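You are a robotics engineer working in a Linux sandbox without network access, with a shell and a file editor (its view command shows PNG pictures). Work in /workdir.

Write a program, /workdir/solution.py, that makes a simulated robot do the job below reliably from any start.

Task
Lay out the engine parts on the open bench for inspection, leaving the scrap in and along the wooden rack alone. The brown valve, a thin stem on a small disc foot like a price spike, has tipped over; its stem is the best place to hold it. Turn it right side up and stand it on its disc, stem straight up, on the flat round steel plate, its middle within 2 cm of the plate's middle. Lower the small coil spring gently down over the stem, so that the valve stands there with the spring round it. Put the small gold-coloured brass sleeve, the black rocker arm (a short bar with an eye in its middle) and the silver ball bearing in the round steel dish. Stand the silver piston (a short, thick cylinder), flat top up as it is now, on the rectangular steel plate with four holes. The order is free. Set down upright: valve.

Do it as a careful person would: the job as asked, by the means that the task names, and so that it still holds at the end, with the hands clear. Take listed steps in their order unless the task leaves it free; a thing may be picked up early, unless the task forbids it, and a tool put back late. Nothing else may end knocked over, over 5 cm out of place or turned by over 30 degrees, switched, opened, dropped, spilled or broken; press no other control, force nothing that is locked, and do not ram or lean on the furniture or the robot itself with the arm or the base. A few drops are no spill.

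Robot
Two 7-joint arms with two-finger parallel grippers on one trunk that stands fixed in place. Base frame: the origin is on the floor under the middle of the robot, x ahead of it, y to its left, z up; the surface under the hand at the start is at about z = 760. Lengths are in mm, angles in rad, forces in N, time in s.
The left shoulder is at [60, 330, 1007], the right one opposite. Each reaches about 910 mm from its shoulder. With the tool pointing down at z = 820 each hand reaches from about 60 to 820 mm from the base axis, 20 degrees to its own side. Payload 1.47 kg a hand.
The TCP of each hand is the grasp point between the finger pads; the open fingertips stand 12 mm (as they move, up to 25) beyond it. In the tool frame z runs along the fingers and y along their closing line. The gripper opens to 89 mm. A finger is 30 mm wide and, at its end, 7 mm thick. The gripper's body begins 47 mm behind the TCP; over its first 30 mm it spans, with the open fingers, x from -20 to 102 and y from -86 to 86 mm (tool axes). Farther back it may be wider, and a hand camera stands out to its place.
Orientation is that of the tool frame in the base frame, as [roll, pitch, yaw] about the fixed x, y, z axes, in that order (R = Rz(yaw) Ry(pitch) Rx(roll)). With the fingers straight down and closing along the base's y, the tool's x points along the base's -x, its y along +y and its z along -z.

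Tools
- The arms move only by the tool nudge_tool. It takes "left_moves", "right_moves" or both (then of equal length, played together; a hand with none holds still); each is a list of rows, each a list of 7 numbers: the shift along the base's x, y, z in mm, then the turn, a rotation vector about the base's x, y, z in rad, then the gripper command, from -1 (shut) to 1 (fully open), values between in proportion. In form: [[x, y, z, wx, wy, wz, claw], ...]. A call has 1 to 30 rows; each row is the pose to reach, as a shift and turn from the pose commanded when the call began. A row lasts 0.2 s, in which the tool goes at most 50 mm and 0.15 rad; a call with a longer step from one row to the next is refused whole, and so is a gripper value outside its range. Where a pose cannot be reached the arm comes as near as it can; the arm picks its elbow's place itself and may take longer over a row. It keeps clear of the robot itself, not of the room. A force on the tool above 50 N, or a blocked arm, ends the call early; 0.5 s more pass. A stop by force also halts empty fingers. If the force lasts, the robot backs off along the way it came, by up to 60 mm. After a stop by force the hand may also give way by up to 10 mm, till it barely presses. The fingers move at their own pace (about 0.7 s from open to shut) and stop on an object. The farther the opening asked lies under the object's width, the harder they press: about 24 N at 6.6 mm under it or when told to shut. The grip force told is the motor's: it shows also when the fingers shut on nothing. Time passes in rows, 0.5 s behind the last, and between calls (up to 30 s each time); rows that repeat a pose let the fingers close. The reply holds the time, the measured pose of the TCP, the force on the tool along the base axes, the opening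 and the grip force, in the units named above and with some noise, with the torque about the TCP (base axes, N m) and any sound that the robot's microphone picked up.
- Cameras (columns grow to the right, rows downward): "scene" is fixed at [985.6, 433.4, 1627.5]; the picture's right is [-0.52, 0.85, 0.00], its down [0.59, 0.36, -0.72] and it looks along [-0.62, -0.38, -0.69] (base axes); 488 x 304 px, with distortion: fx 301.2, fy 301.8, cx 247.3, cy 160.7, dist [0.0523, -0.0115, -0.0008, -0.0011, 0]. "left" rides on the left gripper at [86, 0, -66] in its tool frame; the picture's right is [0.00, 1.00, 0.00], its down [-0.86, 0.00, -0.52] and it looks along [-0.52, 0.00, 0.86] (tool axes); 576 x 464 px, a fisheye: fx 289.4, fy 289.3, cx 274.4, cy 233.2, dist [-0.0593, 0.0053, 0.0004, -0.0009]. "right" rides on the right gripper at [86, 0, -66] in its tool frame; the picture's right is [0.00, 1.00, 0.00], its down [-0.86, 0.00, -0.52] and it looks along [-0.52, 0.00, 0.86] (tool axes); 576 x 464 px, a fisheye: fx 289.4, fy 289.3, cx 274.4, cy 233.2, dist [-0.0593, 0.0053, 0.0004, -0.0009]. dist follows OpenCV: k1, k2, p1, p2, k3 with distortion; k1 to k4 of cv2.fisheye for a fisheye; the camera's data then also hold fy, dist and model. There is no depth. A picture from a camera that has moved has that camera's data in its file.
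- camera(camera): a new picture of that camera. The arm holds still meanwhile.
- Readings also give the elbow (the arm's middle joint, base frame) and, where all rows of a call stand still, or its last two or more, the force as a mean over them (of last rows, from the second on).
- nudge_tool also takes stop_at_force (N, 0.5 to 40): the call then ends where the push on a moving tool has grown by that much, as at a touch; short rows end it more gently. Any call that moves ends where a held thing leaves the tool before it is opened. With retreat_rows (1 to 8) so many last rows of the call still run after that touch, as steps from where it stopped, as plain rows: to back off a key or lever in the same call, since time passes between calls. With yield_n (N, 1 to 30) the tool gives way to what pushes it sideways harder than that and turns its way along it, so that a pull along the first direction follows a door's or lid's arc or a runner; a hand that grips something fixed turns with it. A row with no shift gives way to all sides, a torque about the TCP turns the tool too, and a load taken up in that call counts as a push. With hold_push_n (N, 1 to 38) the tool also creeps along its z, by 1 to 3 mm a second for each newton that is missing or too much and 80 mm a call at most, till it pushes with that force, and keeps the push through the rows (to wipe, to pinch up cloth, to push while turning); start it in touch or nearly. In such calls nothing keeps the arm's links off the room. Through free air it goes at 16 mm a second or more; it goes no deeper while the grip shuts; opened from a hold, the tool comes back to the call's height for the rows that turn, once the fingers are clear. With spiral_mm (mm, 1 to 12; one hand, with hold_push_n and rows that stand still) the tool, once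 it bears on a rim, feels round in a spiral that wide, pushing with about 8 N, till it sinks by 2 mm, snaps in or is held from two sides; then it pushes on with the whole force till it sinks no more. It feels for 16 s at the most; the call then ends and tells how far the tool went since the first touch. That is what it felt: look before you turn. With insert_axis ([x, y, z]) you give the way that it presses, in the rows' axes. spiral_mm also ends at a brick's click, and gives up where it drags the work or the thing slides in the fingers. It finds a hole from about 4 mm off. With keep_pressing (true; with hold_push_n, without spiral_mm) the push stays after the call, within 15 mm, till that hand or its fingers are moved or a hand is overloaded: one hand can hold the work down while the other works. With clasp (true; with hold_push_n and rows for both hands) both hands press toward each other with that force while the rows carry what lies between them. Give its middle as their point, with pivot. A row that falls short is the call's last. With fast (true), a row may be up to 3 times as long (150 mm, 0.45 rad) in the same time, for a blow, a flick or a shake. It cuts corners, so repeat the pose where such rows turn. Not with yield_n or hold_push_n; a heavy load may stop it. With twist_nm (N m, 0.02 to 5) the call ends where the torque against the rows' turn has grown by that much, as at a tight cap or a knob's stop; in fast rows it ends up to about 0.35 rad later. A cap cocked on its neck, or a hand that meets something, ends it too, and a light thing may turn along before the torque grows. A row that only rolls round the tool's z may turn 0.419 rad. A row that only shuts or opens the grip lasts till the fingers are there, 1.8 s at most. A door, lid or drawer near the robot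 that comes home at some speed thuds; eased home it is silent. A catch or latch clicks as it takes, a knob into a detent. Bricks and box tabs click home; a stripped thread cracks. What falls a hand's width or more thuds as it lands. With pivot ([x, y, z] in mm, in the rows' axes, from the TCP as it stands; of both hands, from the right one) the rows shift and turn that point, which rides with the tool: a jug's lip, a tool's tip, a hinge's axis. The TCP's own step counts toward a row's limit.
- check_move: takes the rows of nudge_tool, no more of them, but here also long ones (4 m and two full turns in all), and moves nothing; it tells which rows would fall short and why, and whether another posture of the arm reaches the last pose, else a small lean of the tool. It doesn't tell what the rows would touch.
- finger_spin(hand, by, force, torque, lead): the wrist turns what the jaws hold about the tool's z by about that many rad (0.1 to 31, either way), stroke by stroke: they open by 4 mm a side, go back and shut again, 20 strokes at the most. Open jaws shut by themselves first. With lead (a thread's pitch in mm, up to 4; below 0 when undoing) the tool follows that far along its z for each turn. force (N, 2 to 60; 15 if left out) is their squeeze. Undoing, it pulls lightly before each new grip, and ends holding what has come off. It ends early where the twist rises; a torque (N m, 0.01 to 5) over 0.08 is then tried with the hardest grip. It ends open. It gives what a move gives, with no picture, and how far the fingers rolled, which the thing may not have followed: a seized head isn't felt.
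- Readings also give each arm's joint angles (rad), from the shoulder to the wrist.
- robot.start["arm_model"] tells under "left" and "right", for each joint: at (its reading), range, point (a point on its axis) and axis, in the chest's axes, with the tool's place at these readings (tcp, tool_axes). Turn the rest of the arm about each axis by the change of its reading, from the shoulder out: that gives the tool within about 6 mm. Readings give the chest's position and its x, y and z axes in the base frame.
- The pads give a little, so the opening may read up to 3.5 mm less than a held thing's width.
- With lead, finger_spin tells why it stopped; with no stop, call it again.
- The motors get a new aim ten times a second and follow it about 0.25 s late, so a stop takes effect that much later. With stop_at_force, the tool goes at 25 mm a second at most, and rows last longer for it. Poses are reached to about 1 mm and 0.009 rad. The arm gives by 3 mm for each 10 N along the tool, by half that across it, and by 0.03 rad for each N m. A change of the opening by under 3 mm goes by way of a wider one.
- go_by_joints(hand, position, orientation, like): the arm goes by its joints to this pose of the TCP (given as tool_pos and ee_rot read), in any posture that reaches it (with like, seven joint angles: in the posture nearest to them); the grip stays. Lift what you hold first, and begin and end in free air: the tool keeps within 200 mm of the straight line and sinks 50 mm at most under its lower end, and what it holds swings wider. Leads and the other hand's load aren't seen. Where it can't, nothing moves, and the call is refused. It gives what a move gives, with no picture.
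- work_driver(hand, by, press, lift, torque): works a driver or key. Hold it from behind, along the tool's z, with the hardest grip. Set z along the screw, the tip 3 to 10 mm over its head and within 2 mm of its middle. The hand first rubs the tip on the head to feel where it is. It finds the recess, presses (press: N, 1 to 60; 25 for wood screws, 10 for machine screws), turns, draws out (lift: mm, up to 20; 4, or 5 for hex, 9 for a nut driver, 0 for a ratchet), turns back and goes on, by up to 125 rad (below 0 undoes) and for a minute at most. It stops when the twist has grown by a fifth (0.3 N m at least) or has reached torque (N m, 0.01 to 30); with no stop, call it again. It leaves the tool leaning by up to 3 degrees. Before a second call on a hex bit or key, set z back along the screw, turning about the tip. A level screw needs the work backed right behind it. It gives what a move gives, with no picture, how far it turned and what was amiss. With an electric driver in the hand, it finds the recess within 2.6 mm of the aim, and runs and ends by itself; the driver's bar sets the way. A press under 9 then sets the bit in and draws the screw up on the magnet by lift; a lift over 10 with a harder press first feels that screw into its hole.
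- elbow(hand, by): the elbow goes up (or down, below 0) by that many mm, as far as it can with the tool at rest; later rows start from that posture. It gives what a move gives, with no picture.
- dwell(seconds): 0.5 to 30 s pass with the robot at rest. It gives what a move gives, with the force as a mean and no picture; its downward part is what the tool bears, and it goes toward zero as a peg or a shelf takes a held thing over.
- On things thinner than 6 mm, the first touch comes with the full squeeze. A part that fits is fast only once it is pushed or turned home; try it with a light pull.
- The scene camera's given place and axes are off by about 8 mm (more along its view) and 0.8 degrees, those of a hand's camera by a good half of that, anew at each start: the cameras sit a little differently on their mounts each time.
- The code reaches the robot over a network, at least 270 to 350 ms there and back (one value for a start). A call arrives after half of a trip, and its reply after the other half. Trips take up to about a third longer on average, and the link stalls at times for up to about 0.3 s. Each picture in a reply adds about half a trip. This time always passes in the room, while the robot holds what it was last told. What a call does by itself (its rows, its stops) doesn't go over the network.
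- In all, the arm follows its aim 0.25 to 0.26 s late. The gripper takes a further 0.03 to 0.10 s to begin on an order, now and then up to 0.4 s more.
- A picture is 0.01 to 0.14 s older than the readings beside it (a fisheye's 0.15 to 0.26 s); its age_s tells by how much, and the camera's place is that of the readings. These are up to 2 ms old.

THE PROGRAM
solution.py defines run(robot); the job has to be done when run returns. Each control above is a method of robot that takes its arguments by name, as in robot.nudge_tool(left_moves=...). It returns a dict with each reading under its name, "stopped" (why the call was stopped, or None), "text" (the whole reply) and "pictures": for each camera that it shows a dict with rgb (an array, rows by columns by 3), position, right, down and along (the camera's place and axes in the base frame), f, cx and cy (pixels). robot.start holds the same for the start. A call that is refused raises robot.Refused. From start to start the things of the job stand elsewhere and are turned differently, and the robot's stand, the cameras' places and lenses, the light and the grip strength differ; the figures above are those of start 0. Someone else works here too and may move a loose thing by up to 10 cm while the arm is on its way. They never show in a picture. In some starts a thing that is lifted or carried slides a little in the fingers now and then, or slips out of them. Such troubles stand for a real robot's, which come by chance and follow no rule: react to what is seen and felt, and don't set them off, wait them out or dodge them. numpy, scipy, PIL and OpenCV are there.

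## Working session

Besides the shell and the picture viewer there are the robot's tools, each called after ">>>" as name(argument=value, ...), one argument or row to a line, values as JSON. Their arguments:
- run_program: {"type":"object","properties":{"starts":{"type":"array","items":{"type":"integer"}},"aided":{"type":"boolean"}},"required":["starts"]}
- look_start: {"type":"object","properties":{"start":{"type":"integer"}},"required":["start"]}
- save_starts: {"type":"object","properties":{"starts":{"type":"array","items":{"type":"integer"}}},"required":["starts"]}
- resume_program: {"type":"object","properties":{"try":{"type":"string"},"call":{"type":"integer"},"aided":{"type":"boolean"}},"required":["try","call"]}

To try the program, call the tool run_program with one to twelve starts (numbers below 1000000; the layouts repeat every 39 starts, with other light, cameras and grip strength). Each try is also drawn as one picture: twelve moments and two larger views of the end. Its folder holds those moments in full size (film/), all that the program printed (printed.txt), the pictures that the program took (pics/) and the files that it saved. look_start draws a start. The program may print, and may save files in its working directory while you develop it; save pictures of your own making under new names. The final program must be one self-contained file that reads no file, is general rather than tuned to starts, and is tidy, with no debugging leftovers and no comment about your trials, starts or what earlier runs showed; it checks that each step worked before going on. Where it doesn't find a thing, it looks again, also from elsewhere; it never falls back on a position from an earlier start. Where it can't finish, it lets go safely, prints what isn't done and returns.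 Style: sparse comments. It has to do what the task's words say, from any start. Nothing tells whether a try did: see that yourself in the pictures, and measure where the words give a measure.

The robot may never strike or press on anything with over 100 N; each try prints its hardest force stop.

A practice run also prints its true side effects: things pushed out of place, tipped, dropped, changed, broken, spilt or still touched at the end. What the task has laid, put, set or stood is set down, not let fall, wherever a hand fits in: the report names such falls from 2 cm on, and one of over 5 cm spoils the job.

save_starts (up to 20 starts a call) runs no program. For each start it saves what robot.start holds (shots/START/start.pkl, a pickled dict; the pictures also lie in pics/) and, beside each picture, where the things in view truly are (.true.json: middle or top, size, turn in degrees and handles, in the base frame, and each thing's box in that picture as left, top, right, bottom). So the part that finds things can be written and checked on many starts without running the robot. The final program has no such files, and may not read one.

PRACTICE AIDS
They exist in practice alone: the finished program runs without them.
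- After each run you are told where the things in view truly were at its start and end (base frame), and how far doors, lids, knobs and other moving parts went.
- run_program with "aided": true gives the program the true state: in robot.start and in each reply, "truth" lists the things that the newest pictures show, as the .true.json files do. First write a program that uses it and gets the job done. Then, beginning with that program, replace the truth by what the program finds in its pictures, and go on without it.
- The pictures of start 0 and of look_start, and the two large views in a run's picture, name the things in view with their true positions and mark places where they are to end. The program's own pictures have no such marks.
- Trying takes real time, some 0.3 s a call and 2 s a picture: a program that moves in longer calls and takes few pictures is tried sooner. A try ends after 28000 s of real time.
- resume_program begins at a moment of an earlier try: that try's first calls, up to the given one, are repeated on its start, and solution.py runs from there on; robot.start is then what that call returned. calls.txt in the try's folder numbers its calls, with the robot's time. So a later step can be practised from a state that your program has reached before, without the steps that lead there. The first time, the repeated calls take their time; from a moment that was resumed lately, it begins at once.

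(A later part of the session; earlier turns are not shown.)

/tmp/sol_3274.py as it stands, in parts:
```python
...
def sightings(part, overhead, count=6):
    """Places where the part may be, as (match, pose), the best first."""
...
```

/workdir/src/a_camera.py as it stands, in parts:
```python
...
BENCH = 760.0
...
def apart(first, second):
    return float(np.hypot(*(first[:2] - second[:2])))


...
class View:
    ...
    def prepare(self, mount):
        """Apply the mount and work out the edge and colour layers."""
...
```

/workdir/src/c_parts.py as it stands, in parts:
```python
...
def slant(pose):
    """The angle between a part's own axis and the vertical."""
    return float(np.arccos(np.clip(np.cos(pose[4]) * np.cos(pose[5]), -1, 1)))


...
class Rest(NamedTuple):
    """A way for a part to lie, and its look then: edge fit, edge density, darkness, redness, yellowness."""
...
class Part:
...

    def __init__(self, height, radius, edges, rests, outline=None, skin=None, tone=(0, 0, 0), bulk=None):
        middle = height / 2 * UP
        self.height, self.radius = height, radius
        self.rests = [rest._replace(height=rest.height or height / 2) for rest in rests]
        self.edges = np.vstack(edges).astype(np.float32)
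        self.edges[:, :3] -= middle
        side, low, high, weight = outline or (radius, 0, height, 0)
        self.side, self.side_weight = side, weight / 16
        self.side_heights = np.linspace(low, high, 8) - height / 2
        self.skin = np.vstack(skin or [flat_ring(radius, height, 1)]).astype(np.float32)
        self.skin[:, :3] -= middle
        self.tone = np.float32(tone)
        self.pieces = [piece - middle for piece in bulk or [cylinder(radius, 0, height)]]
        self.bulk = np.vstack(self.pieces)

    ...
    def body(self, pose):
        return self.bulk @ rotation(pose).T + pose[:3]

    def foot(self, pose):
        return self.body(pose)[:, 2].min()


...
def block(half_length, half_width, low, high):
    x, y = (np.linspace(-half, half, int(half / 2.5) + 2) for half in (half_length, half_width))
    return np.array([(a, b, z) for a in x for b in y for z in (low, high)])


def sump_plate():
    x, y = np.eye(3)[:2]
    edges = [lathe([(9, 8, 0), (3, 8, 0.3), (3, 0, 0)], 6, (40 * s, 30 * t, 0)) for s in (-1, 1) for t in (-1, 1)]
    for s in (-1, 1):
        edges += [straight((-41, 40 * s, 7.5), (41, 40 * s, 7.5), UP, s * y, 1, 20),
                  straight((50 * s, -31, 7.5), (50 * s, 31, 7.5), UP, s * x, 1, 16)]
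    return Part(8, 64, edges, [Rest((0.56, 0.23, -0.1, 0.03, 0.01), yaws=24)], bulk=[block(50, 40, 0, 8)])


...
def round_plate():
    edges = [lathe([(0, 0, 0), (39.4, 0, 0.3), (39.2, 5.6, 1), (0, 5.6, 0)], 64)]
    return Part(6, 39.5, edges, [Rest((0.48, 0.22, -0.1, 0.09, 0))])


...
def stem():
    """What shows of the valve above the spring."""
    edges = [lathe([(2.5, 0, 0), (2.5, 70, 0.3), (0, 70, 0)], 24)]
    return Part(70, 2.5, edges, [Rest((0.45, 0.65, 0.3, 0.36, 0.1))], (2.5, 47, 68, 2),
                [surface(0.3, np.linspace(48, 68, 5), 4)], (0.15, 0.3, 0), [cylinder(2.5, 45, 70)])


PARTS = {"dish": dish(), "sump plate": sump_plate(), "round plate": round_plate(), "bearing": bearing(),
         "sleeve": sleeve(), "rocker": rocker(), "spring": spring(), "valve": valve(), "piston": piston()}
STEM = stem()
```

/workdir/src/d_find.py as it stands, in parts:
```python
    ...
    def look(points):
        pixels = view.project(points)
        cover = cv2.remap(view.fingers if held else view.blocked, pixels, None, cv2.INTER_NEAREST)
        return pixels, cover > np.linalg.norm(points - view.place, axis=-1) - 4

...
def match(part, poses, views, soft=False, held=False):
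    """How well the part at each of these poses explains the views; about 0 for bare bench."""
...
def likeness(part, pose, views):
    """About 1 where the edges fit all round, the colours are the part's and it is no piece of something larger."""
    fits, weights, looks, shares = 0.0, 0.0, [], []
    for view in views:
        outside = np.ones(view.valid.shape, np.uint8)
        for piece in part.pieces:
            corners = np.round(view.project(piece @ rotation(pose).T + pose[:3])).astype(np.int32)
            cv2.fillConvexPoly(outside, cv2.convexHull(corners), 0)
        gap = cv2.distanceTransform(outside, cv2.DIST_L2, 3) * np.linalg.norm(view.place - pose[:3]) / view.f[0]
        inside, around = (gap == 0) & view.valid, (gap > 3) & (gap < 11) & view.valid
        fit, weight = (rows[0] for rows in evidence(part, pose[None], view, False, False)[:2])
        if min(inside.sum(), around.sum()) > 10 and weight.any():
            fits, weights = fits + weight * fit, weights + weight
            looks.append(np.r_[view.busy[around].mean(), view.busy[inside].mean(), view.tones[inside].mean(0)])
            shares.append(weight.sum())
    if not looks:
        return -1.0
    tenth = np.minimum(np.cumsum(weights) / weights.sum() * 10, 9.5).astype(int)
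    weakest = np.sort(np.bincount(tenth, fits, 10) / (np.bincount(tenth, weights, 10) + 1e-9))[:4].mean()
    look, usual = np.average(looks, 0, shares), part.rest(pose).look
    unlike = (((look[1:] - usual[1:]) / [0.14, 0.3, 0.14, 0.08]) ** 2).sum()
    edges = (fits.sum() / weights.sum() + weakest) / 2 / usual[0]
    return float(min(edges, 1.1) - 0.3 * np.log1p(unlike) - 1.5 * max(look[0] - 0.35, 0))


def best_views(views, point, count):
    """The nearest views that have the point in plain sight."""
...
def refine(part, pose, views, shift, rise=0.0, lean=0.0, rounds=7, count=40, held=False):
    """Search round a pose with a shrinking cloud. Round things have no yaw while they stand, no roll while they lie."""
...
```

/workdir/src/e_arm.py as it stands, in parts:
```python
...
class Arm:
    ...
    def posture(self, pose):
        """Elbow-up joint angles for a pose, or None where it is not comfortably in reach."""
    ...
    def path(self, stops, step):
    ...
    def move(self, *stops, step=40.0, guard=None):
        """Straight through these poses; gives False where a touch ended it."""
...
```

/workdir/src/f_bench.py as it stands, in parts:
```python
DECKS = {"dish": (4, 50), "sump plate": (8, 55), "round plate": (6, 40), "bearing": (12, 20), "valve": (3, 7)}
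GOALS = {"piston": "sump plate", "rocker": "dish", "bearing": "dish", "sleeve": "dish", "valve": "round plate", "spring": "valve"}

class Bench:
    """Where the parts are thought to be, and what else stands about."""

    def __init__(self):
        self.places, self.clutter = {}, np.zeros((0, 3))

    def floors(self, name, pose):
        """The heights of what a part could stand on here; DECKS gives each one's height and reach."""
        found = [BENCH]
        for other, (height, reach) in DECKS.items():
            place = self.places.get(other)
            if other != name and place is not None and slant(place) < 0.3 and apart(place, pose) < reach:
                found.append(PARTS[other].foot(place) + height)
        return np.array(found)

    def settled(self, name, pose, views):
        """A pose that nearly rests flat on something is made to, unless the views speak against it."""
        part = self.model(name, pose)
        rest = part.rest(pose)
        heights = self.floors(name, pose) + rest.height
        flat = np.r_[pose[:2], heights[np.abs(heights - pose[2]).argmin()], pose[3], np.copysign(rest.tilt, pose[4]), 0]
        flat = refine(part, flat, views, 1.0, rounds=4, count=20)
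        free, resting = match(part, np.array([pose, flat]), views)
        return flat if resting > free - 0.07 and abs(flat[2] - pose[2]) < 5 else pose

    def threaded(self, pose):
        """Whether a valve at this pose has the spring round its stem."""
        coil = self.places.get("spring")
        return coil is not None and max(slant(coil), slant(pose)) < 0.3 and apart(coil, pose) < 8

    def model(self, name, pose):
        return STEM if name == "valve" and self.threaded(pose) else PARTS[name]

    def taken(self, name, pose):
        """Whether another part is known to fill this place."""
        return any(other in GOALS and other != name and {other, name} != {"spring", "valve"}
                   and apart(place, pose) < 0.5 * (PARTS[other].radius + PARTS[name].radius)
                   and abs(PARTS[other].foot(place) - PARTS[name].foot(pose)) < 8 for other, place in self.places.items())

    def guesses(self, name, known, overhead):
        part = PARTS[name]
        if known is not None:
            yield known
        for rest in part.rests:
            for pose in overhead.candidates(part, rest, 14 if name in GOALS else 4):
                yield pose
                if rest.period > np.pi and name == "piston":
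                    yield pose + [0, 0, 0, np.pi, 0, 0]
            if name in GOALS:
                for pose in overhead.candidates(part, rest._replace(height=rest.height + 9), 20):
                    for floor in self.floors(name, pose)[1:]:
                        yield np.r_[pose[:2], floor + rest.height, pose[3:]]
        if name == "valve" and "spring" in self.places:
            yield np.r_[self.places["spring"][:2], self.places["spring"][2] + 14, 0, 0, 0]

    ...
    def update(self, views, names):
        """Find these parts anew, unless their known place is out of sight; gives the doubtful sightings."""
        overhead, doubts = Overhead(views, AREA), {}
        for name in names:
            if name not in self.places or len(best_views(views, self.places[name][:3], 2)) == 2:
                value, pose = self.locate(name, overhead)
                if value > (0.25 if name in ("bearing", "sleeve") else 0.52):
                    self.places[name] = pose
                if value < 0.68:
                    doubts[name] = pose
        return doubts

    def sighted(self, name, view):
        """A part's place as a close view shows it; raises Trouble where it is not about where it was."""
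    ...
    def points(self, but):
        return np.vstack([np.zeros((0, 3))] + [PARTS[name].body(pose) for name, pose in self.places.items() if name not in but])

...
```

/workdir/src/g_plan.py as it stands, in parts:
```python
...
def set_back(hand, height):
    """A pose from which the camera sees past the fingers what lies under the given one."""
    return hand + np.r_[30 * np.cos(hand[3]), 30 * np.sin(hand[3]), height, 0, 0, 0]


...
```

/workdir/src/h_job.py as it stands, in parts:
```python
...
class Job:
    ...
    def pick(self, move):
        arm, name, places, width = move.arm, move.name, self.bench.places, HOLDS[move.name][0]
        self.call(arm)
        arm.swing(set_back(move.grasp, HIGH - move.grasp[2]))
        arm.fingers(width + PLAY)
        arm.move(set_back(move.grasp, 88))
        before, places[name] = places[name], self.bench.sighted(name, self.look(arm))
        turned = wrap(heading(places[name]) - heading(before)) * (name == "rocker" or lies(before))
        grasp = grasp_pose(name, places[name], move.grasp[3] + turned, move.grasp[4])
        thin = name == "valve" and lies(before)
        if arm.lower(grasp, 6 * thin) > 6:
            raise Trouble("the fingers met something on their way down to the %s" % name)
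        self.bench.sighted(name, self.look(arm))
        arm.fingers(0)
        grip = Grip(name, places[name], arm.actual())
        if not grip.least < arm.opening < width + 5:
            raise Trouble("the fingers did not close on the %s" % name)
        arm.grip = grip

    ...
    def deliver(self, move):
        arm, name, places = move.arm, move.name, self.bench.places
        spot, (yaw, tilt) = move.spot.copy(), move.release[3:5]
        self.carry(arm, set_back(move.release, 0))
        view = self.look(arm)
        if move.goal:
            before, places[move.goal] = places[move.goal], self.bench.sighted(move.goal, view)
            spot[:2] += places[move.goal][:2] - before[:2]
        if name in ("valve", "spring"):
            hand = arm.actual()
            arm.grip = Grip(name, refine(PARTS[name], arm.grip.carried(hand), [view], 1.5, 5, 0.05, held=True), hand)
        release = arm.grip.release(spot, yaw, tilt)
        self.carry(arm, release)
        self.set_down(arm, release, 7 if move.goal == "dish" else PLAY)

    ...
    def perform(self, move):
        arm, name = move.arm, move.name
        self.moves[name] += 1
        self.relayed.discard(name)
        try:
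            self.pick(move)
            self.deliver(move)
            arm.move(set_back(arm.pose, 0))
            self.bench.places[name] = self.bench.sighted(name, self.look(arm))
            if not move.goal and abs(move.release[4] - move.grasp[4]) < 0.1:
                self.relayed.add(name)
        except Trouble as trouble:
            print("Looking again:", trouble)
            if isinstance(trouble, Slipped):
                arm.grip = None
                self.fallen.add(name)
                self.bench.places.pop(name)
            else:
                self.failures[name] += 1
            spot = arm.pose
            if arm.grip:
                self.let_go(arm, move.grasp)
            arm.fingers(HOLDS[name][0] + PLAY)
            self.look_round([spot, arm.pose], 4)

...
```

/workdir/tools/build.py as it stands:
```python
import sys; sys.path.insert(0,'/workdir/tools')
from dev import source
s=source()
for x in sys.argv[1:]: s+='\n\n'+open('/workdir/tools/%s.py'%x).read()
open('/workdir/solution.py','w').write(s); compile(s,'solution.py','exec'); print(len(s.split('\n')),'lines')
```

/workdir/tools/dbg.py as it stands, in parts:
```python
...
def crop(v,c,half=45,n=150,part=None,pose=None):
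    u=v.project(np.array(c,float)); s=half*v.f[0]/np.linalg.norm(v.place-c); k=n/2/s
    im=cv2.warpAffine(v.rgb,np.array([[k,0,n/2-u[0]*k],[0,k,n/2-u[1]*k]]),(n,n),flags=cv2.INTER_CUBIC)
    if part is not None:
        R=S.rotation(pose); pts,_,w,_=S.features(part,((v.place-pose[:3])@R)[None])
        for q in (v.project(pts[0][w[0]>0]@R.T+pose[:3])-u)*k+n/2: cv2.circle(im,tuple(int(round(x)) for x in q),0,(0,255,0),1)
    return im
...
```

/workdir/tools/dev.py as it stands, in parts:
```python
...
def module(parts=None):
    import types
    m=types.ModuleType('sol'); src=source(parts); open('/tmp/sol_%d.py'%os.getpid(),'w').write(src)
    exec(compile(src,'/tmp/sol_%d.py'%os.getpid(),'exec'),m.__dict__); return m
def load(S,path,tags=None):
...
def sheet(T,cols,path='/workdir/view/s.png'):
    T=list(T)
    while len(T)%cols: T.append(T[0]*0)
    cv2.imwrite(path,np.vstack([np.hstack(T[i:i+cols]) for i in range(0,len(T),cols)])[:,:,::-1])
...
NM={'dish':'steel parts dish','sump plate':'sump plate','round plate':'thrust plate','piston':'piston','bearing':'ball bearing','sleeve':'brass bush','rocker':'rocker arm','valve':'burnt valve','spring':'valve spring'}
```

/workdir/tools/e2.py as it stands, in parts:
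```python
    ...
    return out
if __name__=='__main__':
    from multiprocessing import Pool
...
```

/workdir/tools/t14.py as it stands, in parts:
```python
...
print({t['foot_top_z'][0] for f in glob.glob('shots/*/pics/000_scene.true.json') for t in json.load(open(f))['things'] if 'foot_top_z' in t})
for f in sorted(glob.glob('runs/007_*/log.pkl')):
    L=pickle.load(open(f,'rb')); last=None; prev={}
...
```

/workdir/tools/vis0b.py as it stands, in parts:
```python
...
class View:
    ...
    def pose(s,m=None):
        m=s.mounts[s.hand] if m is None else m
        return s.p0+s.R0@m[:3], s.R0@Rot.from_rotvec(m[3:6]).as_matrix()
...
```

```bash
cd /workdir; cut -c1-260 runs/009_start0/notes.txt; echo; cut -c1-260 runs/009_start16/notes.txt | awk '/MOVE valve/{f=1} f'
```

```text
  43.0 UPDATE 12 views: dish 1.01  | sump plate 0.85  | round plate 0.98  | bearing 0.97  | sleeve 0.98  | rocker 0.96  | spring 1.02  | valve 0.87  | piston 0.80 e[ 0.2 -1.5  0.5] dt0 cpu 48
  43.0 MOVE piston left -> sump plate cost 0 [591. 146. 796.] 2.36 0.00 [683. 183. 804.] 2.36 0.00 cpu 49
  81.6    sighted piston L1.03 e[-0.1 -1.3  0.5] dt0 pic 13
  90.1    lower 0.6 xy [ 0.3 -0.5] F [0.4, 0.5, 0.1]
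  90.1    sighted piston L1.01 e[ 0.1 -1.5  0.5] dt0 pic 14
  92.8    opening 52.6
  95.0   ! nudge_tool stopped in row 4 (left hand): the held thing left the tool; the commanded pose is now the measured one []
  95.0   TROUBLE in carry the piston slipped out of the fingers
 115.5 UPDATE 4 views: sump plate 1.08  | round plate 1.20  | bearing 0.59 e[0.9 2.  0. ] dt0 | sleeve 1.26  | spring 1.36  | valve 1.14  | piston 0.84  cpu 61
 134.5 UPDATE 6 views: bearing 0.93  cpu 63
 134.5 MOVE piston left -> sump plate cost 0 [590. 145. 796.] 2.36 0.00 [684. 183. 804.] 2.36 0.00 cpu 63
 145.7    sighted piston L0.98 e[ 0.6 -1.1  0.5] dt0 pic 21
 154.2    lower -1.0 xy [0.7 0.3] F [0.0, -0.2, 0.9]
 154.2    sighted piston L1.01 e[ 0.6 -1.6  0.5] dt0 pic 22
 156.9    opening 52.8
 160.6    sighted sump plate L0.97 e[-1.  -0.7  0. ] dt0 pic 23
 162.9    held e[-22.1  19.8   0.1] dt0 lean 0.00 [  0.5   0.6 -12.9]
 167.2    lower 0.0 xy [0.6 0.7] F [-0.1, -0.4, 0.2]
 172.6    sighted piston L0.72 e[-0.6 -0.7  0.5] dt0 pic 24
 172.6 MOVE rocker left -> dish cost 8 [301. 409. 787.] 2.37 0.00 [405. 309. 791.] 2.36 0.00 cpu 64
 182.1    sighted rocker L1.04 e[ 0.8 -1.1 -2. ] dt0 pic 25
 190.5    lower -0.1 xy [0.1 0.3] F [0.2, -0.3, -0.6]
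 190.5    sighted rocker L0.72 e[ 1.8 -2.6 -2. ] dt0 pic 26
 192.8    opening 22.0
 197.4    sighted dish L1.09 e[-0.1 -0.5  0. ] dt0 pic 27
 199.6    held e[-18.9  20.9  -0.3] dt0 lean 0.00 [ -0.1   0.4 -18.2]
 204.4    lower 0.2 xy [0.  0.5] F [0.0, 0.2, -0.1]
 209.8    sighted rocker L1.05 e[ 0.2 -1.1 -2. ] dt0 pic 28
 209.8 MOVE bearing right -> None cost 44 [ 498. -341.  786.] -2.09 0.00 [470. 156. 786.] -2.09 0.00 cpu 67
 222.8    sighted bearing L1.09 e[-0.1 -0.8  0. ] dt0 pic 29
 231.2    lower 0.4 xy [0.2 0.5] F [-0.2, 0.3, -0.2]
 231.2    sighted bearing L1.00 e[ 0.8 -0.5  0. ] dt0 pic 30
 233.6    opening 42.0
 243.9    held e[-17.  -26.8   0.2] dt0 lean -0.00 [  0.6  -0.  -20.5]
 248.4    lower -0.1 xy [0.5 1. ] F [0.1, -0.1, 0.9]
 253.7    sighted bearing L1.03 e[ 0.  -0.2  0. ] dt0 pic 32
 253.7 MOVE bearing left -> dish cost 3 [471. 157. 786.] 2.36 0.00 [386. 271. 790.] 1.49 0.00 cpu 69
 266.9    sighted bearing L1.04 e[-0.2 -0.3  0. ] dt0 pic 33
 275.3    lower -0.3 xy [-1.   0.4] F [0.0, -0.6, 0.4]
 275.3    sighted bearing L1.01 e[-0.7 -0.2  0. ] dt0 pic 34
 277.5    opening 41.5
 281.9    sighted dish L0.97 e[0.3 0.8 0. ] dt0 pic 35
 284.2    held e[ 2.2 28.   0.1] dt0 lean -0.00 [ -0.8  -0.4 -19.9]
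 289.0    lower 0.1 xy [ 0. -0.] F [-0.4, -0.1, 0.1]
 294.2    sighted bearing L0.98 e[ 0.3 -0.3  0. ] dt0 pic 36
 294.2 MOVE sleeve left -> dish cost 19 [396. 105. 789.] 2.09 0.00 [366. 306. 793.] 2.09 0.00 cpu 72
 304.1    sighted sleeve L0.98 e[-0.1 -0.5  0. ] dt0 pic 37
 312.5    lower 0.5 xy [ 0.3 -0.2] F [0.4, 0.0, -0.5]
 312.5    sighted sleeve L0.69 e[-0.4 -0.5  0. ] dt0 pic 38
 314.7    opening 22.2
 319.8    sighted dish L1.07 e[-0.3  0.3  0. ] dt0 pic 39
 322.0    held e[-14.2  28.9   3.9] dt-1 lean 0.00 [  0.6  -1.  -19.8]
 326.5    lower 2.5 xy [-0.3 -0.7] F [-0.6, 0.4, 0.5]
 331.9    sighted sleeve L0.84 e[-0.1 -0.3  0. ] dt0 pic 40
 331.9 MOVE valve left -> round plate cost 6 [408. -19. 820.] 0.52 0.00 [320. 128. 826.] 0.52 0.00 cpu 73
 342.4    sighted valve L0.67 e[0.6 0.  0. ] dt0 pic 41
 351.0    lower -0.3 xy [-0.3 -0.1] F [0.2, -0.5, 0.2]
 351.0    sighted valve L0.99 e[ 0.6 -0.3  0. ] dt0 pic 42
 353.1    opening 5.2
 357.8    sighted round plate L0.90 e[ 1.6 -0.7  0. ] dt0 pic 43
 360.0    held e[27.7 13.1 -0.1] dt1 lean -0.02 [  0.5  -1.3 -24.5]
 364.6    lower -0.2 xy [ 0.7 -0.6] F [-0.4, -0.1, 1.3]
 369.8    sighted valve L0.54 e[ 0.2 -0.5  0.2] dt1 pic 44
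 369.8 MOVE spring left -> valve cost 3 [438.  -3. 798.] 1.83 0.00 [319. 128. 807.] 3.14 0.00 cpu 75
 379.4    sighted spring L0.92 e[-0.2 -0.4  0. ] dt0 pic 45
 388.0    lower 0.5 xy [0.2 0.4] F [0.2, -0.5, 0.2]
 388.0    sighted spring L0.86 e[-0.4 -0.2  0. ] dt0 pic 46
 390.2    opening 22.6
 395.2    sighted valve L0.89 e[-0.3 -1.9  0.2] dt1 pic 47
 398.6    held e[-30.3  -2.  -10.6] dt1 lean 0.02 [  0.5   1.3 -20.8]
 405.4    lower -0.3 xy [-0.5 -0.5] F [-0.5, 0.5, 0.0]
 410.7    sighted spring L0.53 e[ 0.7 -0.9  0.2] dt1 pic 48
 439.7 UPDATE 7 views: dish 0.00  | sump plate 0.90  | round plate 0.01 e[ 251.8 -147.3    0. ] dt0 | bearing 1.06  | sleeve 1.05  | rocker 0.96  | spring 0.94  | valve 0.81  | piston 1.12  cpu 97
 466.2 UPDATE 9 views: dish 0.17 e[ 304.9 -110.7    0. ] dt0 | round plate 0.00  cpu 100
 487.9 UPDATE 14 views: dish 0.14 e[ 304.7 -111.2    0. ] dt0 | sump plate 0.81  | round plate 0.00  | bearing 0.99  | sleeve 1.06  | rocker 0.87  | spring 0.94  | valve 0.76 e[ 0.9 -0.7 -6. ] dt0 | piston 1.10  cpu 128
 524.5 UPDATE 16 views: dish 0.00  | round plate 0.00  cpu 132
 571.0 UPDATE 28 views: dish 0.00  | sump plate 0.85  | round plate 0.00  | bearing 1.07  | sleeve 1.06  | rocker 0.91  | spring 1.22  | valve 0.49 e[ 1.3 -0.9 -6. ] dt0 | piston 0.87  cpu 174
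 611.5 UPDATE 30 views: dish 0.00  | round plate 0.00  | valve 0.42 e[ 489.1 -118.6  -27.3] dt97 cpu 192
 670.4 UPDATE 42 views: dish 0.00  | sump plate 0.92  | round plate 0.00  | bearing 1.12  | sleeve 1.20  | rocker 1.00  | spring 1.34  | valve 0.49 e[ 489.6 -118.4  -27.9] dt97 | piston 0.96  cpu 239
 703.9 END cpu 239

 278.7 MOVE valve right -> round plate cost 22 [447.  41. 791.] -2.07 -0.38 [391. -17. 816.] -1.57 1.33 cpu 64
 293.0    sighted valve L0.88 e[-2.2 -7.1 -3.7] dt-5 pic 33
 301.7    lower -1.5 xy [0.8 0.5] F [-0.8, -0.9, 0.6]
 301.7    sighted FAIL valve L0.08 e[-2.2 -7.1 -3.7] dt-5 pic 34
 301.7   TROUBLE in pick the valve is not where it was
 322.0 UPDATE 4 views: sump plate 1.02  | round plate 1.04  | bearing 0.92  | spring 0.43 e[0.4 2.2 0. ] dt0 | valve 0.88 e[-0.  -0.7 -3.7] dt-5 | piston 1.17  cpu 77
 344.0 UPDATE 6 views: spring 0.97  cpu 85
 344.0 MOVE valve right -> round plate cost 24 [447.  41. 791.] -2.07 -0.38 [391. -17. 816.] -1.57 1.33 cpu 86
 358.5    sighted valve L0.90 e[-2.5 -7.2 -3.7] dt-5 pic 41
 367.2    lower -1.5 xy [0.3 0.7] F [-0.6, 0.0, 0.4]
 367.2    sighted FAIL valve L0.03 e[-2.5 -7.2 -3.7] dt-5 pic 42
 367.2   TROUBLE in pick the valve is not where it was
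 388.3 UPDATE 4 views: sump plate 1.03  | round plate 1.06  | bearing 0.94  | spring 0.51 e[0.2 2.6 0. ] dt0 | valve 0.86 e[ 0.1 -0.2 -3.7] dt-5 | piston 1.17  cpu 100
 411.3 UPDATE 6 views: spring 0.97  cpu 106
 411.3 MOVE valve right -> round plate cost 24 [446.  39. 790.] -2.08 -0.28 [408.  -8. 813.] -0.79 1.43 cpu 108
 424.8    sighted valve L0.88 e[-2.1 -6.3 -3.7] dt-5 pic 49
 433.5    lower -1.7 xy [ 0.1 -0.2] F [-0.4, -0.5, 0.4]
 433.5    sighted valve L0.21 e[-2.1 -6.1 -3.7] dt-5 pic 50
 435.7    opening 5.0
 440.0   ! nudge_tool stopped in row 9 (right hand): the held thing left the tool; the commanded pose is now the measured one []
 440.0   TROUBLE in carry the valve slipped out of the fingers
 458.4 UPDATE 4 views: sump plate 1.02  | round plate 1.35  | bearing 0.91  | spring 0.49 e[0.3 1.2 0. ] dt0 | valve 0.87 e[-0.1 -0.2 -0.7] dt0 | piston 1.17  cpu 121
 478.9 UPDATE 6 views: spring 0.95  cpu 127
 478.9 MOVE valve right -> round plate cost 8 [470.  28. 790.] -0.84 -0.28 [408.  -9. 813.] -0.79 1.43 cpu 127
 492.2    sighted valve L1.06 e[ 0.7 -0.2 -0.7] dt0 pic 57
 501.0    lower -1.6 xy [ 0.1 -0.1] F [-0.1, 0.0, 0.2]
 501.0    sighted valve L0.94 e[ 1.4 -0.5 -0.7] dt0 pic 58
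 503.4    opening 5.3
 509.4    sighted round plate L0.53 e[ 0.8 -0.2  0. ] dt0 pic 59
 511.5    held e[ 25.7 -19.3  -0.4] dt1 lean -1.45 [ 12.    1.8 -25.3]
 516.2    lower -3.4 xy [0.2 0. ] F [0.3, 0.7, 1.1]
 521.5    sighted valve L0.81 e[-0.2  0.7  0.2] dt1 pic 60
 521.5 MOVE spring right -> valve cost 2 [ 540. -293.  798.] -1.83 0.00 [391.   8. 807.] -1.83 0.00 cpu 129
 530.7    sighted spring L0.99 e[ 1.  -0.8  0. ] dt0 pic 61
 539.3    lower 0.2 xy [-0.2  1. ] F [-0.4, -0.3, 0.2]
 539.3    sighted spring L0.94 e[ 1.1 -0.9  0. ] dt0 pic 62
 541.7    opening 21.3
 545.6   ! nudge_tool stopped in row 7 (right hand): the held thing left the tool; the commanded pose is now the measured one []
 545.6   TROUBLE in carry the spring slipped out of the fingers
 561.9 UPDATE 4 views: sump plate 0.09 e[-295.4 -182.9    0. ] dt0 | round plate 0.10 e[203.2 189.    0. ] dt0 | spring 1.06 e[-0.9 -0.2  0.5] dt0 | valve 0.93  | piston 1.08  cpu 142
 593.8 UPDATE 8 views: sump plate 0.98  | round plate 0.00  cpu 147
 624.8 UPDATE 16 views: dish 0.07 e[  21.  -142.3    0. ] dt0 | sump plate 1.35  | round plate 0.00  | bearing 1.04  | sleeve 1.03  | rocker 0.79 e[ 0.3  0.  -6. ] dt0 | spring 1.34 e[-0.4 -0.   0.5] dt0 | valve 1.04  | piston 1.02  cpu 188
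 665.8 UPDATE 18 views: dish 0.05 e[   4.  -359.7    0. ] dt0 | round plate 0.00  cpu 193
 711.1 UPDATE 30 views: dish 0.05 e[  20.5 -141.5    0. ] dt0 | sump plate 1.38  | round plate 0.00  | bearing 1.18  | sleeve 0.99  | rocker 0.75 e[ 0.4  0.1 -6. ] dt0 | spring 1.34 e[-0.7 -0.2  0.5] dt0 | valve 1.04  | piston 0.91 e[-0.3  1.7  4.3] dt5 cpu 24
 752.8 UPDATE 32 views: dish 0.06 e[   4.  -358.4    0. ] dt0 | round plate 0.00  cpu 253
 802.2 UPDATE 44 views: dish 0.05 e[  20.3 -141.3    0. ] dt0 | sump plate 1.38  | round plate 0.00  | bearing 1.19  | sleeve 0.89  | rocker 0.77 e[ 0.1  0.9 -6. ] dt0 | spring 1.30 e[-0.6 -0.2  0.5] dt0 | valve 1.03  | piston 1.11 e[0.2 2.5 5.2] dt6 cpu 286
 842.3 UPDATE 46 views: dish 0.04 e[  20.2 -141.3    0. ] dt0 | round plate 0.00  cpu 296
 874.4 UPDATE 6 views: dish 0.15 e[  23.9 -145.2    0. ] dt0 | sump plate 1.11  | round plate 0.00  | bearing 0.85  | sleeve 0.92  | rocker 0.72 e[ 0.4  0.4 -6. ] dt0 | spring 0.60 e[1.2 0.3 0.5] dt0 | valve 1.09  | piston 1.16  cpu 314
 912.3 UPDATE 10 views: dish 0.03 e[   2.9 -358.1    0. ] dt0 | round plate 0.00  | spring 0.94 e[-0.8 -0.5  0.5] dt0 cpu 326
 947.4 UPDATE 16 views: dish 0.00  | sump plate 1.37  | round plate 0.00  | bearing 1.05  | sleeve 1.03  | rocker 0.73 e[ 0.6  0.3 -6. ] dt0 | spring 1.32 e[-0.9 -0.4  0.5] dt0 | valve 1.09  | piston 0.88  cpu 358
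1018.0 UPDATE 28 views: dish 0.05 e[  20.3 -140.8    0. ] dt0 | sump plate 1.08  | round plate 0.00  | bearing 1.07  | sleeve 0.99  | rocker 0.75 e[ 0.6  0.  -6. ] dt0 | spring 1.33 e[-0.9 -0.5  0.5] dt0 | valve 1.08  | piston 0.90  cpu 398
1054.6 UPDATE 30 views: dish 0.02 e[  20.2 -140.5    0. ] dt0 | round plate 0.00  cpu 405
1102.6 UPDATE 42 views: dish 0.03 e[  20.3 -140.7    0. ] dt0 | sump plate 1.38  | round plate 0.00  | bearing 1.20  | sleeve 1.01  | rocker 0.71 e[ 0.   0.8 -6. ] dt0 | spring 1.33 e[-0.9 -0.4  0.5] dt0 | valve 1.10  | piston 0.84 e[-0.6  2.1  4. ] dt5 cpu 45
1143.5 UPDATE 44 views: dish 0.03 e[  20.3 -141.     0. ] dt0 | round plate 0.00  cpu 464
1156.0 END cpu 464
```

```bash
cd /workdir; python3 - <<'E'
p='src/f_bench.py'; s=open(p).read()
a=s.index("    def floors("); b=s.index("    def threaded(")
s=s[:a]+'''    def floors(self, name, pose):
        """The heights of what a part could stand on here; DECKS gives each one's height and reach."""
        found, bare = [], True
        for other, (height, reach) in DECKS.items():
            place = self.places.get(other)
            if name in GOALS and other != name and place is not None and slant(place) < 0.3 and apart(place, pose) < reach:
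                found.append(PARTS[other].foot(place) + height)
                bare = bare and apart(place, pose) > reach - 18
        return np.array([BENCH] * bare + found)

    def settled(self, name, pose, views):
        """A pose that nearly rests flat on something is made to, unless it seems to lean on a neighbour."""
        part = self.model(name, pose)
        rest, floors = part.rest(pose), self.floors(name, pose)
        floor = floors[np.abs(floors + rest.height - pose[2]).argmin()]
        flat = np.r_[pose[:2], floor + rest.height, pose[3], np.copysign(rest.tilt, pose[4]), 0]
        flat = refine(part, flat, views, 1.0, rounds=4, count=20)
        props = self.points([name] + ["valve", "spring"] * self.threaded(pose))
        props = props[props[:, 2] > floor + 1.5, :2]
        propped = name in GOALS and cKDTree(part.body(pose)[:, :2]).query(props)[0].min(initial=99) < 4
        if not propped and abs(slant(pose) - rest.tilt) < 0.12 and abs(flat[2] - pose[2]) < 6:
            return flat
        return flat if likeness(part, flat, views) > likeness(part, pose, views) - 0.06 else pose

'''+s[b:]
s=s.replace('''        return any(other in GOALS and other != name and {other, name} != {"spring", "valve"}''','''        return any(other in GOALS and name in GOALS and {other, name} != {"spring", "valve"}''')
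s=s.replace("len(best_views(views, self.places[name][:3], 2)) == 2:","in_sight(self.places[name][:3], views):")
s=s.replace('''class Bench:''','''def in_sight(point, views):
    views = best_views(views, point, 2)
    return len(views) == 2 and apart(views[0].place, point) < 260


class Bench:''')
s=s.replace('''                    for floor in self.floors(name, pose)[1:]:
                        yield np.r_[pose[:2], floor + rest.height, pose[3:]]
''','''                    for floor in set(self.floors(name, pose)) - {BENCH}:
                        yield np.r_[pose[:2], floor + rest.height, pose[3:]]
''')
open(p,'w').write(s)
p='src/d_find.py'; s=open(p).read()
s=s.replace('''/ [0.14, 0.3, 0.14, 0.08]) ** 2).sum()''','''/ [0.14, 0.3, 0.14, 0.08] / part.slack) ** 2).sum()''')
open(p,'w').write(s)
p='src/c_parts.py'; s=open(p).read()
s=s.replace("tone=(0, 0, 0), bulk=None):","tone=(0, 0, 0), bulk=None, slack=1.0):").replace("self.height, self.radius = height, radius","self.height, self.radius, self.slack = height, radius, slack")
s=s.replace("bulk=[block(50, 40, 0, 8)])","bulk=[block(50, 40, 0, 8)], slack=2)").replace("+ wall)","+ wall, slack=2.5)").replace("[Rest((0.48, 0.22, -0.1, 0.09, 0))])","[Rest((0.48, 0.25, -0.07, 0.11, 0))], slack=1.7)")
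open(p,'w').write(s)
p='src/h_job.py'; s=open(p).read()
s=s.replace('''        arm.move(set_back(move.grasp, 88))
''','''        hover = set_back(move.grasp, 88)
        level = hover * [1, 1, 1, 1, hover[4] > 0, 1]
        arm.move(hover if arm.posture(level) is None else level)
''')
open(p,'w').write(s)
E
cat > tools/e3.py <<'E'
import sys; sys.path.insert(0,'/workdir/tools')
from dev import *
np.set_printoptions(precision=1,suppress=True,linewidth=200)
def run_views(S,d):
    st=pickle.load(open(d+'/state.pkl','rb')); V=load(S,d+'/log.pkl'); V=V[len(V)-len(st['views']):]
    for v,m in zip(V,st['views']): v.load=m['load']
    return V,st
def prep(V,st):
    for v in V: v.prepare(st['mounts'][v.hand])
    return V
def report(S,B,V):
    T=V[-1].truth; out=''
    for n in S.PARTS:
        t=T[NM[n]]; p=B.places.get(n)
        if p is None: out+=' | %s LOST'%n; continue
        vs=S.best_views(V,p[:3],5)
        out+=' | %s %.2f %s %.0f'%(n,S.likeness(B.model(n,p),p,vs),p[:3]-t['centre'],np.degrees(S.slant(p))-t['tilt'])
    return out
if __name__=='__main__':
    S=module('abcdef'); V,st=run_views(S,sys.argv[1]); idx=eval('np.r_[%s]'%sys.argv[2]); V=prep([V[i] for i in idx],st)
    B=S.Bench(); print(B.update(V,S.PARTS).keys()); print(report(S,B,V))
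E
export OMP_NUM_THREADS=1 OPENBLAS_NUM_THREADS=1; (python3 tools/e3.py runs/009_start0 48:55 & python3 tools/e3.py runs/009_start16 0:12; wait) 2>&1 | tail; python3 tools/build.py proxy spy
```

```text
dict_keys(['rocker', 'spring', 'valve'])
 | dish 0.90 [0.2 0.5 0. ] 0 | sump plate 0.72 [ 0.3 -1.1  0. ] 0 | round plate 0.86 [ 1.7 -1.1  0. ] 0 | bearing 0.72 [ 0.4 -0.4  0. ] 0 | sleeve 0.72 [ 0.9 -0.5  0. ] 0 | rocker 0.55 [ 0.6 -1.3 -2. ] 0 | spring 0.62 [ 1.  -0.3 -3. ] 0 | valve 0.69 [ 489.4 -118.7  -26.9] 96 | piston 0.82 [ 0.7 -1.   0.5] 0
dict_keys([])
 | dish 0.95 [-0.8  0.8  0. ] 0 | sump plate 1.09 [0.3 0.4 0. ] 0 | round plate 0.89 [ 0.9 -0.2  0. ] 0 | bearing 0.96 [-0.  -0.2  0. ] 0 | sleeve 0.85 [0.3 0.1 0. ] 0 | rocker 0.81 [-0.2 -0.4 -2. ] 0 | spring 0.91 [ 0.1 -0.9  0. ] 0 | valve 0.70 [-1.   0.4 -0.2] -3 | piston 0.96 [0.6 0.1 0.5] 0
1384 lines
```

```bash
cd /workdir; cat > tools/t17.py <<'E'
import sys; sys.path.insert(0,'/workdir/tools')
from dbg import *
from e3 import run_views,prep
np.set_printoptions(precision=2)
V,st=run_views(S,'runs/009_start0'); W=prep(V[48:55],st); p=S.PARTS['valve']; c=np.array([808.4,10.3,774.1]); vs=S.best_views(W,c,5)
ps=np.array([np.r_[c,y,1.68,0] for y in np.arange(0,6.28,.1)]); q=S.refine(p,ps[S.match(p,ps,vs,True).argmax()],vs,2,2,.03); print(q,S.likeness(p,q,vs),S.LAST,len(vs))
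T=[crop(v,c,60,200) for v in (vs*3)[:4]]+[crop(vs[0],c,60,200,p,q)]
c=np.array([319,129,801.]); v=prep([V[47]],st); q=S.refine(S.STEM,np.r_[c,0,0,0],v,3.5); print(q,S.likeness(S.STEM,q,v),S.LAST)
T+=[crop(v[0],c,60,200),crop(v[0],c,60,200,S.STEM,q)]
vs=S.best_views(W,c,5);  q=S.refine(S.STEM,np.r_[c,0,0,0],vs,2.5); print(q,S.likeness(S.STEM,q,vs),S.LAST); T+=[crop(v,c,60,200) for v in vs[:3]]
sheet(T,5)
E
python3 tools/t17.py
```

```text
[808.13  10.81 775.42   4.01   1.68   0.  ] 0.6976575819749191 [array([0.55, 0.4 , 0.4 , 0.59, 0.49, 0.41, 0.09])] 3
[318.16 127.3  801.     0.     0.     0.  ] 0.2513785722231532 [array([0.46, 0.18, 0.44, 0.5 , 0.2 , 0.28, 0.05])]
[319.83 127.94 801.     0.     0.     0.  ] 0.5309466318122036 [array([0.44, 0.27, 0.4 , 0.54, 0.26, 0.32, 0.07])]
```

View /workdir/view/s.png

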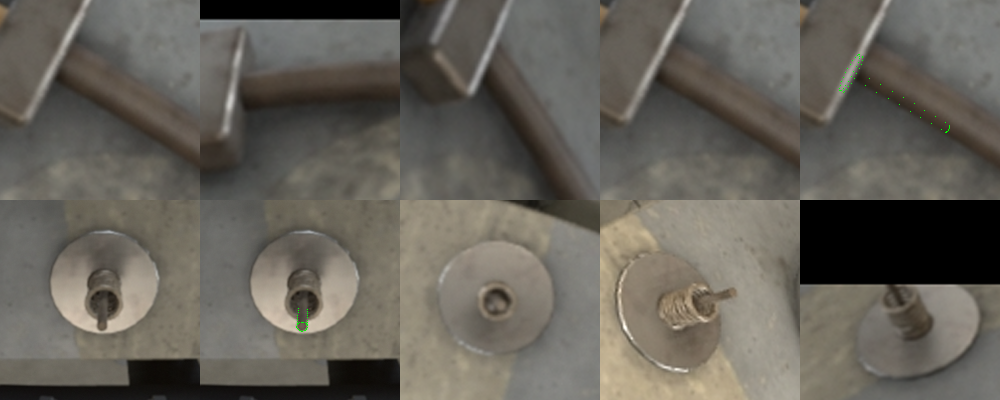

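```bash
cd /workdir; python3 - <<'E'
p='src/d_find.py'; s=open(p).read()
s=s.replace('''            looks.append(np.r_[view.busy[around].mean(), view.busy[inside].mean(), view.tones[inside].mean(0)])
''','''            looks.append(np.r_[view.busy[around].mean(), np.percentile(view.tones[around] @ part.tone, 75),
                               view.busy[inside].mean(), view.tones[inside].mean(0)])
''')
s=s.replace('''    unlike = (((look[1:] - usual[1:])''','''    unlike = (((look[2:] - usual[1:])''')
s=s.replace('''    return float(min(edges, 1.1) - 0.3 * np.log1p(unlike) - 1.5 * max(look[0] - 0.35, 0))
''','''    merged = 1.5 * max(look[0] - 0.35, 0) + np.clip(look[1] / (usual[2:] @ part.tone + 1e-6) - 0.55, 0, 0.4)
    return float(min(edges, 1.1) - 0.3 * np.log1p(unlike) - merged)
''')
open(p,'w').write(s)
p='src/c_parts.py'; s=open(p).read()
s=s.replace("Rest((0.45, 0.65, 0.3, 0.36, 0.1))","Rest((0.38, 0.55, 0.27, 0.33, 0.07))")
open(p,'w').write(s)
p='src/f_bench.py'; s=open(p).read()
s=s.replace('''            if name not in self.places or in_sight(self.places[name][:3], views):
''','''            known = self.places.get(name)
            if known is None or (in_sight(known[:3], views) and self.model(name, known) is not STEM):
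''').replace("value < 0.68","value < 0.72")
s=s.replace('"""Find these parts anew, unless their known place is out of sight; gives the doubtful sightings."""','"""Find these parts anew, unless out of sight or inside the spring; gives the doubtful sightings."""')
open(p,'w').write(s)
p='src/h_job.py'; s=open(p).read()
s=s.replace('''            arm.move(set_back(arm.pose, 0))
            self.bench.places[name] = self.bench.sighted(name, self.look(arm))
''','''            view = self.look(arm)
            for thing in filter(None, (name, move.goal)):
                self.bench.places[thing] = self.bench.sighted(thing, view)
''')
open(p,'w').write(s)
E
export OMP_NUM_THREADS=1 OPENBLAS_NUM_THREADS=1; python3 tools/t17.py;  python3 tools/dbg.py 16:valve 33:valve 54:spring 54:valve 43:valve 43:spring 16:rocker 35:valve| grep -v "L -"; python3 tools/build.py proxy spy
```

```text
[808.13  10.81 775.42   4.01   1.68   0.  ] 0.29765758197491904 [array([0.55, 0.4 , 0.4 , 0.18, 0.59, 0.49, 0.41, 0.09])] 3
[318.16 127.3  801.     0.     0.     0.  ] 0.49146235190895965 [array([0.46, 0.18, 0.44, 0.09, 0.5 , 0.2 , 0.28, 0.05])]
[319.83 127.94 801.     0.     0.     0.  ] 0.6174920351261115 [array([0.44, 0.27, 0.4 , 0.11, 0.54, 0.26, 0.32, 0.07])]
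16:valve [437.09  25.37 770.74   1.03   1.8    0.  ] L 0.77 [0.51 0.38 0.26 0.03 0.54 0.36 0.32 0.06] (0.5, 0.55, 0.25, 0.38, 0.1)
33:valve [457.67 -18.43 805.85   1.04   0.     0.  ] L 0.68 [0.41 0.3  0.38 0.04 0.53 0.42 0.39 0.1 ] (0.47, 0.55, 0.36, 0.38, 0.1)
54:spring [562.79 -46.95 777.22   5.72   0.     0.  ] L 0.64 [ 0.32  0.12  0.26 -0.01  0.48  0.2   0.34  0.1 ] (0.31, 0.52, 0.3, 0.36, 0.11)
54:spring [560.61 -45.61 778.17   5.57   1.57   0.  ] L 0.07 [ 0.12  0.04  0.26 -0.01  0.44  0.19  0.24  0.07] (0.31, 0.48, 0.32, 0.33, 0.1)
54:valve [ 406.94 -119.95  793.49    5.72    0.      0.  ] L 0.91 [ 0.56  0.35  0.18 -0.04  0.57  0.27  0.35  0.09] (0.47, 0.55, 0.36, 0.38, 0.1)
43:valve [ 435.42 -144.85  768.18    5.33    1.71    0.  ] L 1.05 [0.58 0.5  0.25 0.   0.54 0.29 0.36 0.08] (0.5, 0.55, 0.25, 0.38, 0.1)
43:spring [ 611.33 -276.88  767.64    4.94    0.      0.  ] L 0.04 [0.1  0.02 0.31 0.   0.46 0.35 0.28 0.08] (0.31, 0.52, 0.3, 0.36, 0.11)
43:spring [ 612.99 -276.37  770.17    5.15    1.57    0.  ] L 0.97 [ 0.34  0.26  0.25 -0.01  0.48  0.36  0.33  0.1 ] (0.31, 0.48, 0.32, 0.33, 0.1)
16:rocker [350.23 529.63 766.58   0.67   0.     0.  ] L 0.80 [0.42 0.28 0.27 0.04 0.53 0.62 0.31 0.05] (0.43, 0.52, 0.58, 0.32, 0.05)
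35:valve [407.11 -69.4  793.59   0.65   0.     0.  ] L 0.96 [ 0.54  0.37  0.18 -0.03  0.57  0.32  0.39  0.1 ] (0.47, 0.55, 0.36, 0.38, 0.1)
1388 lines
```

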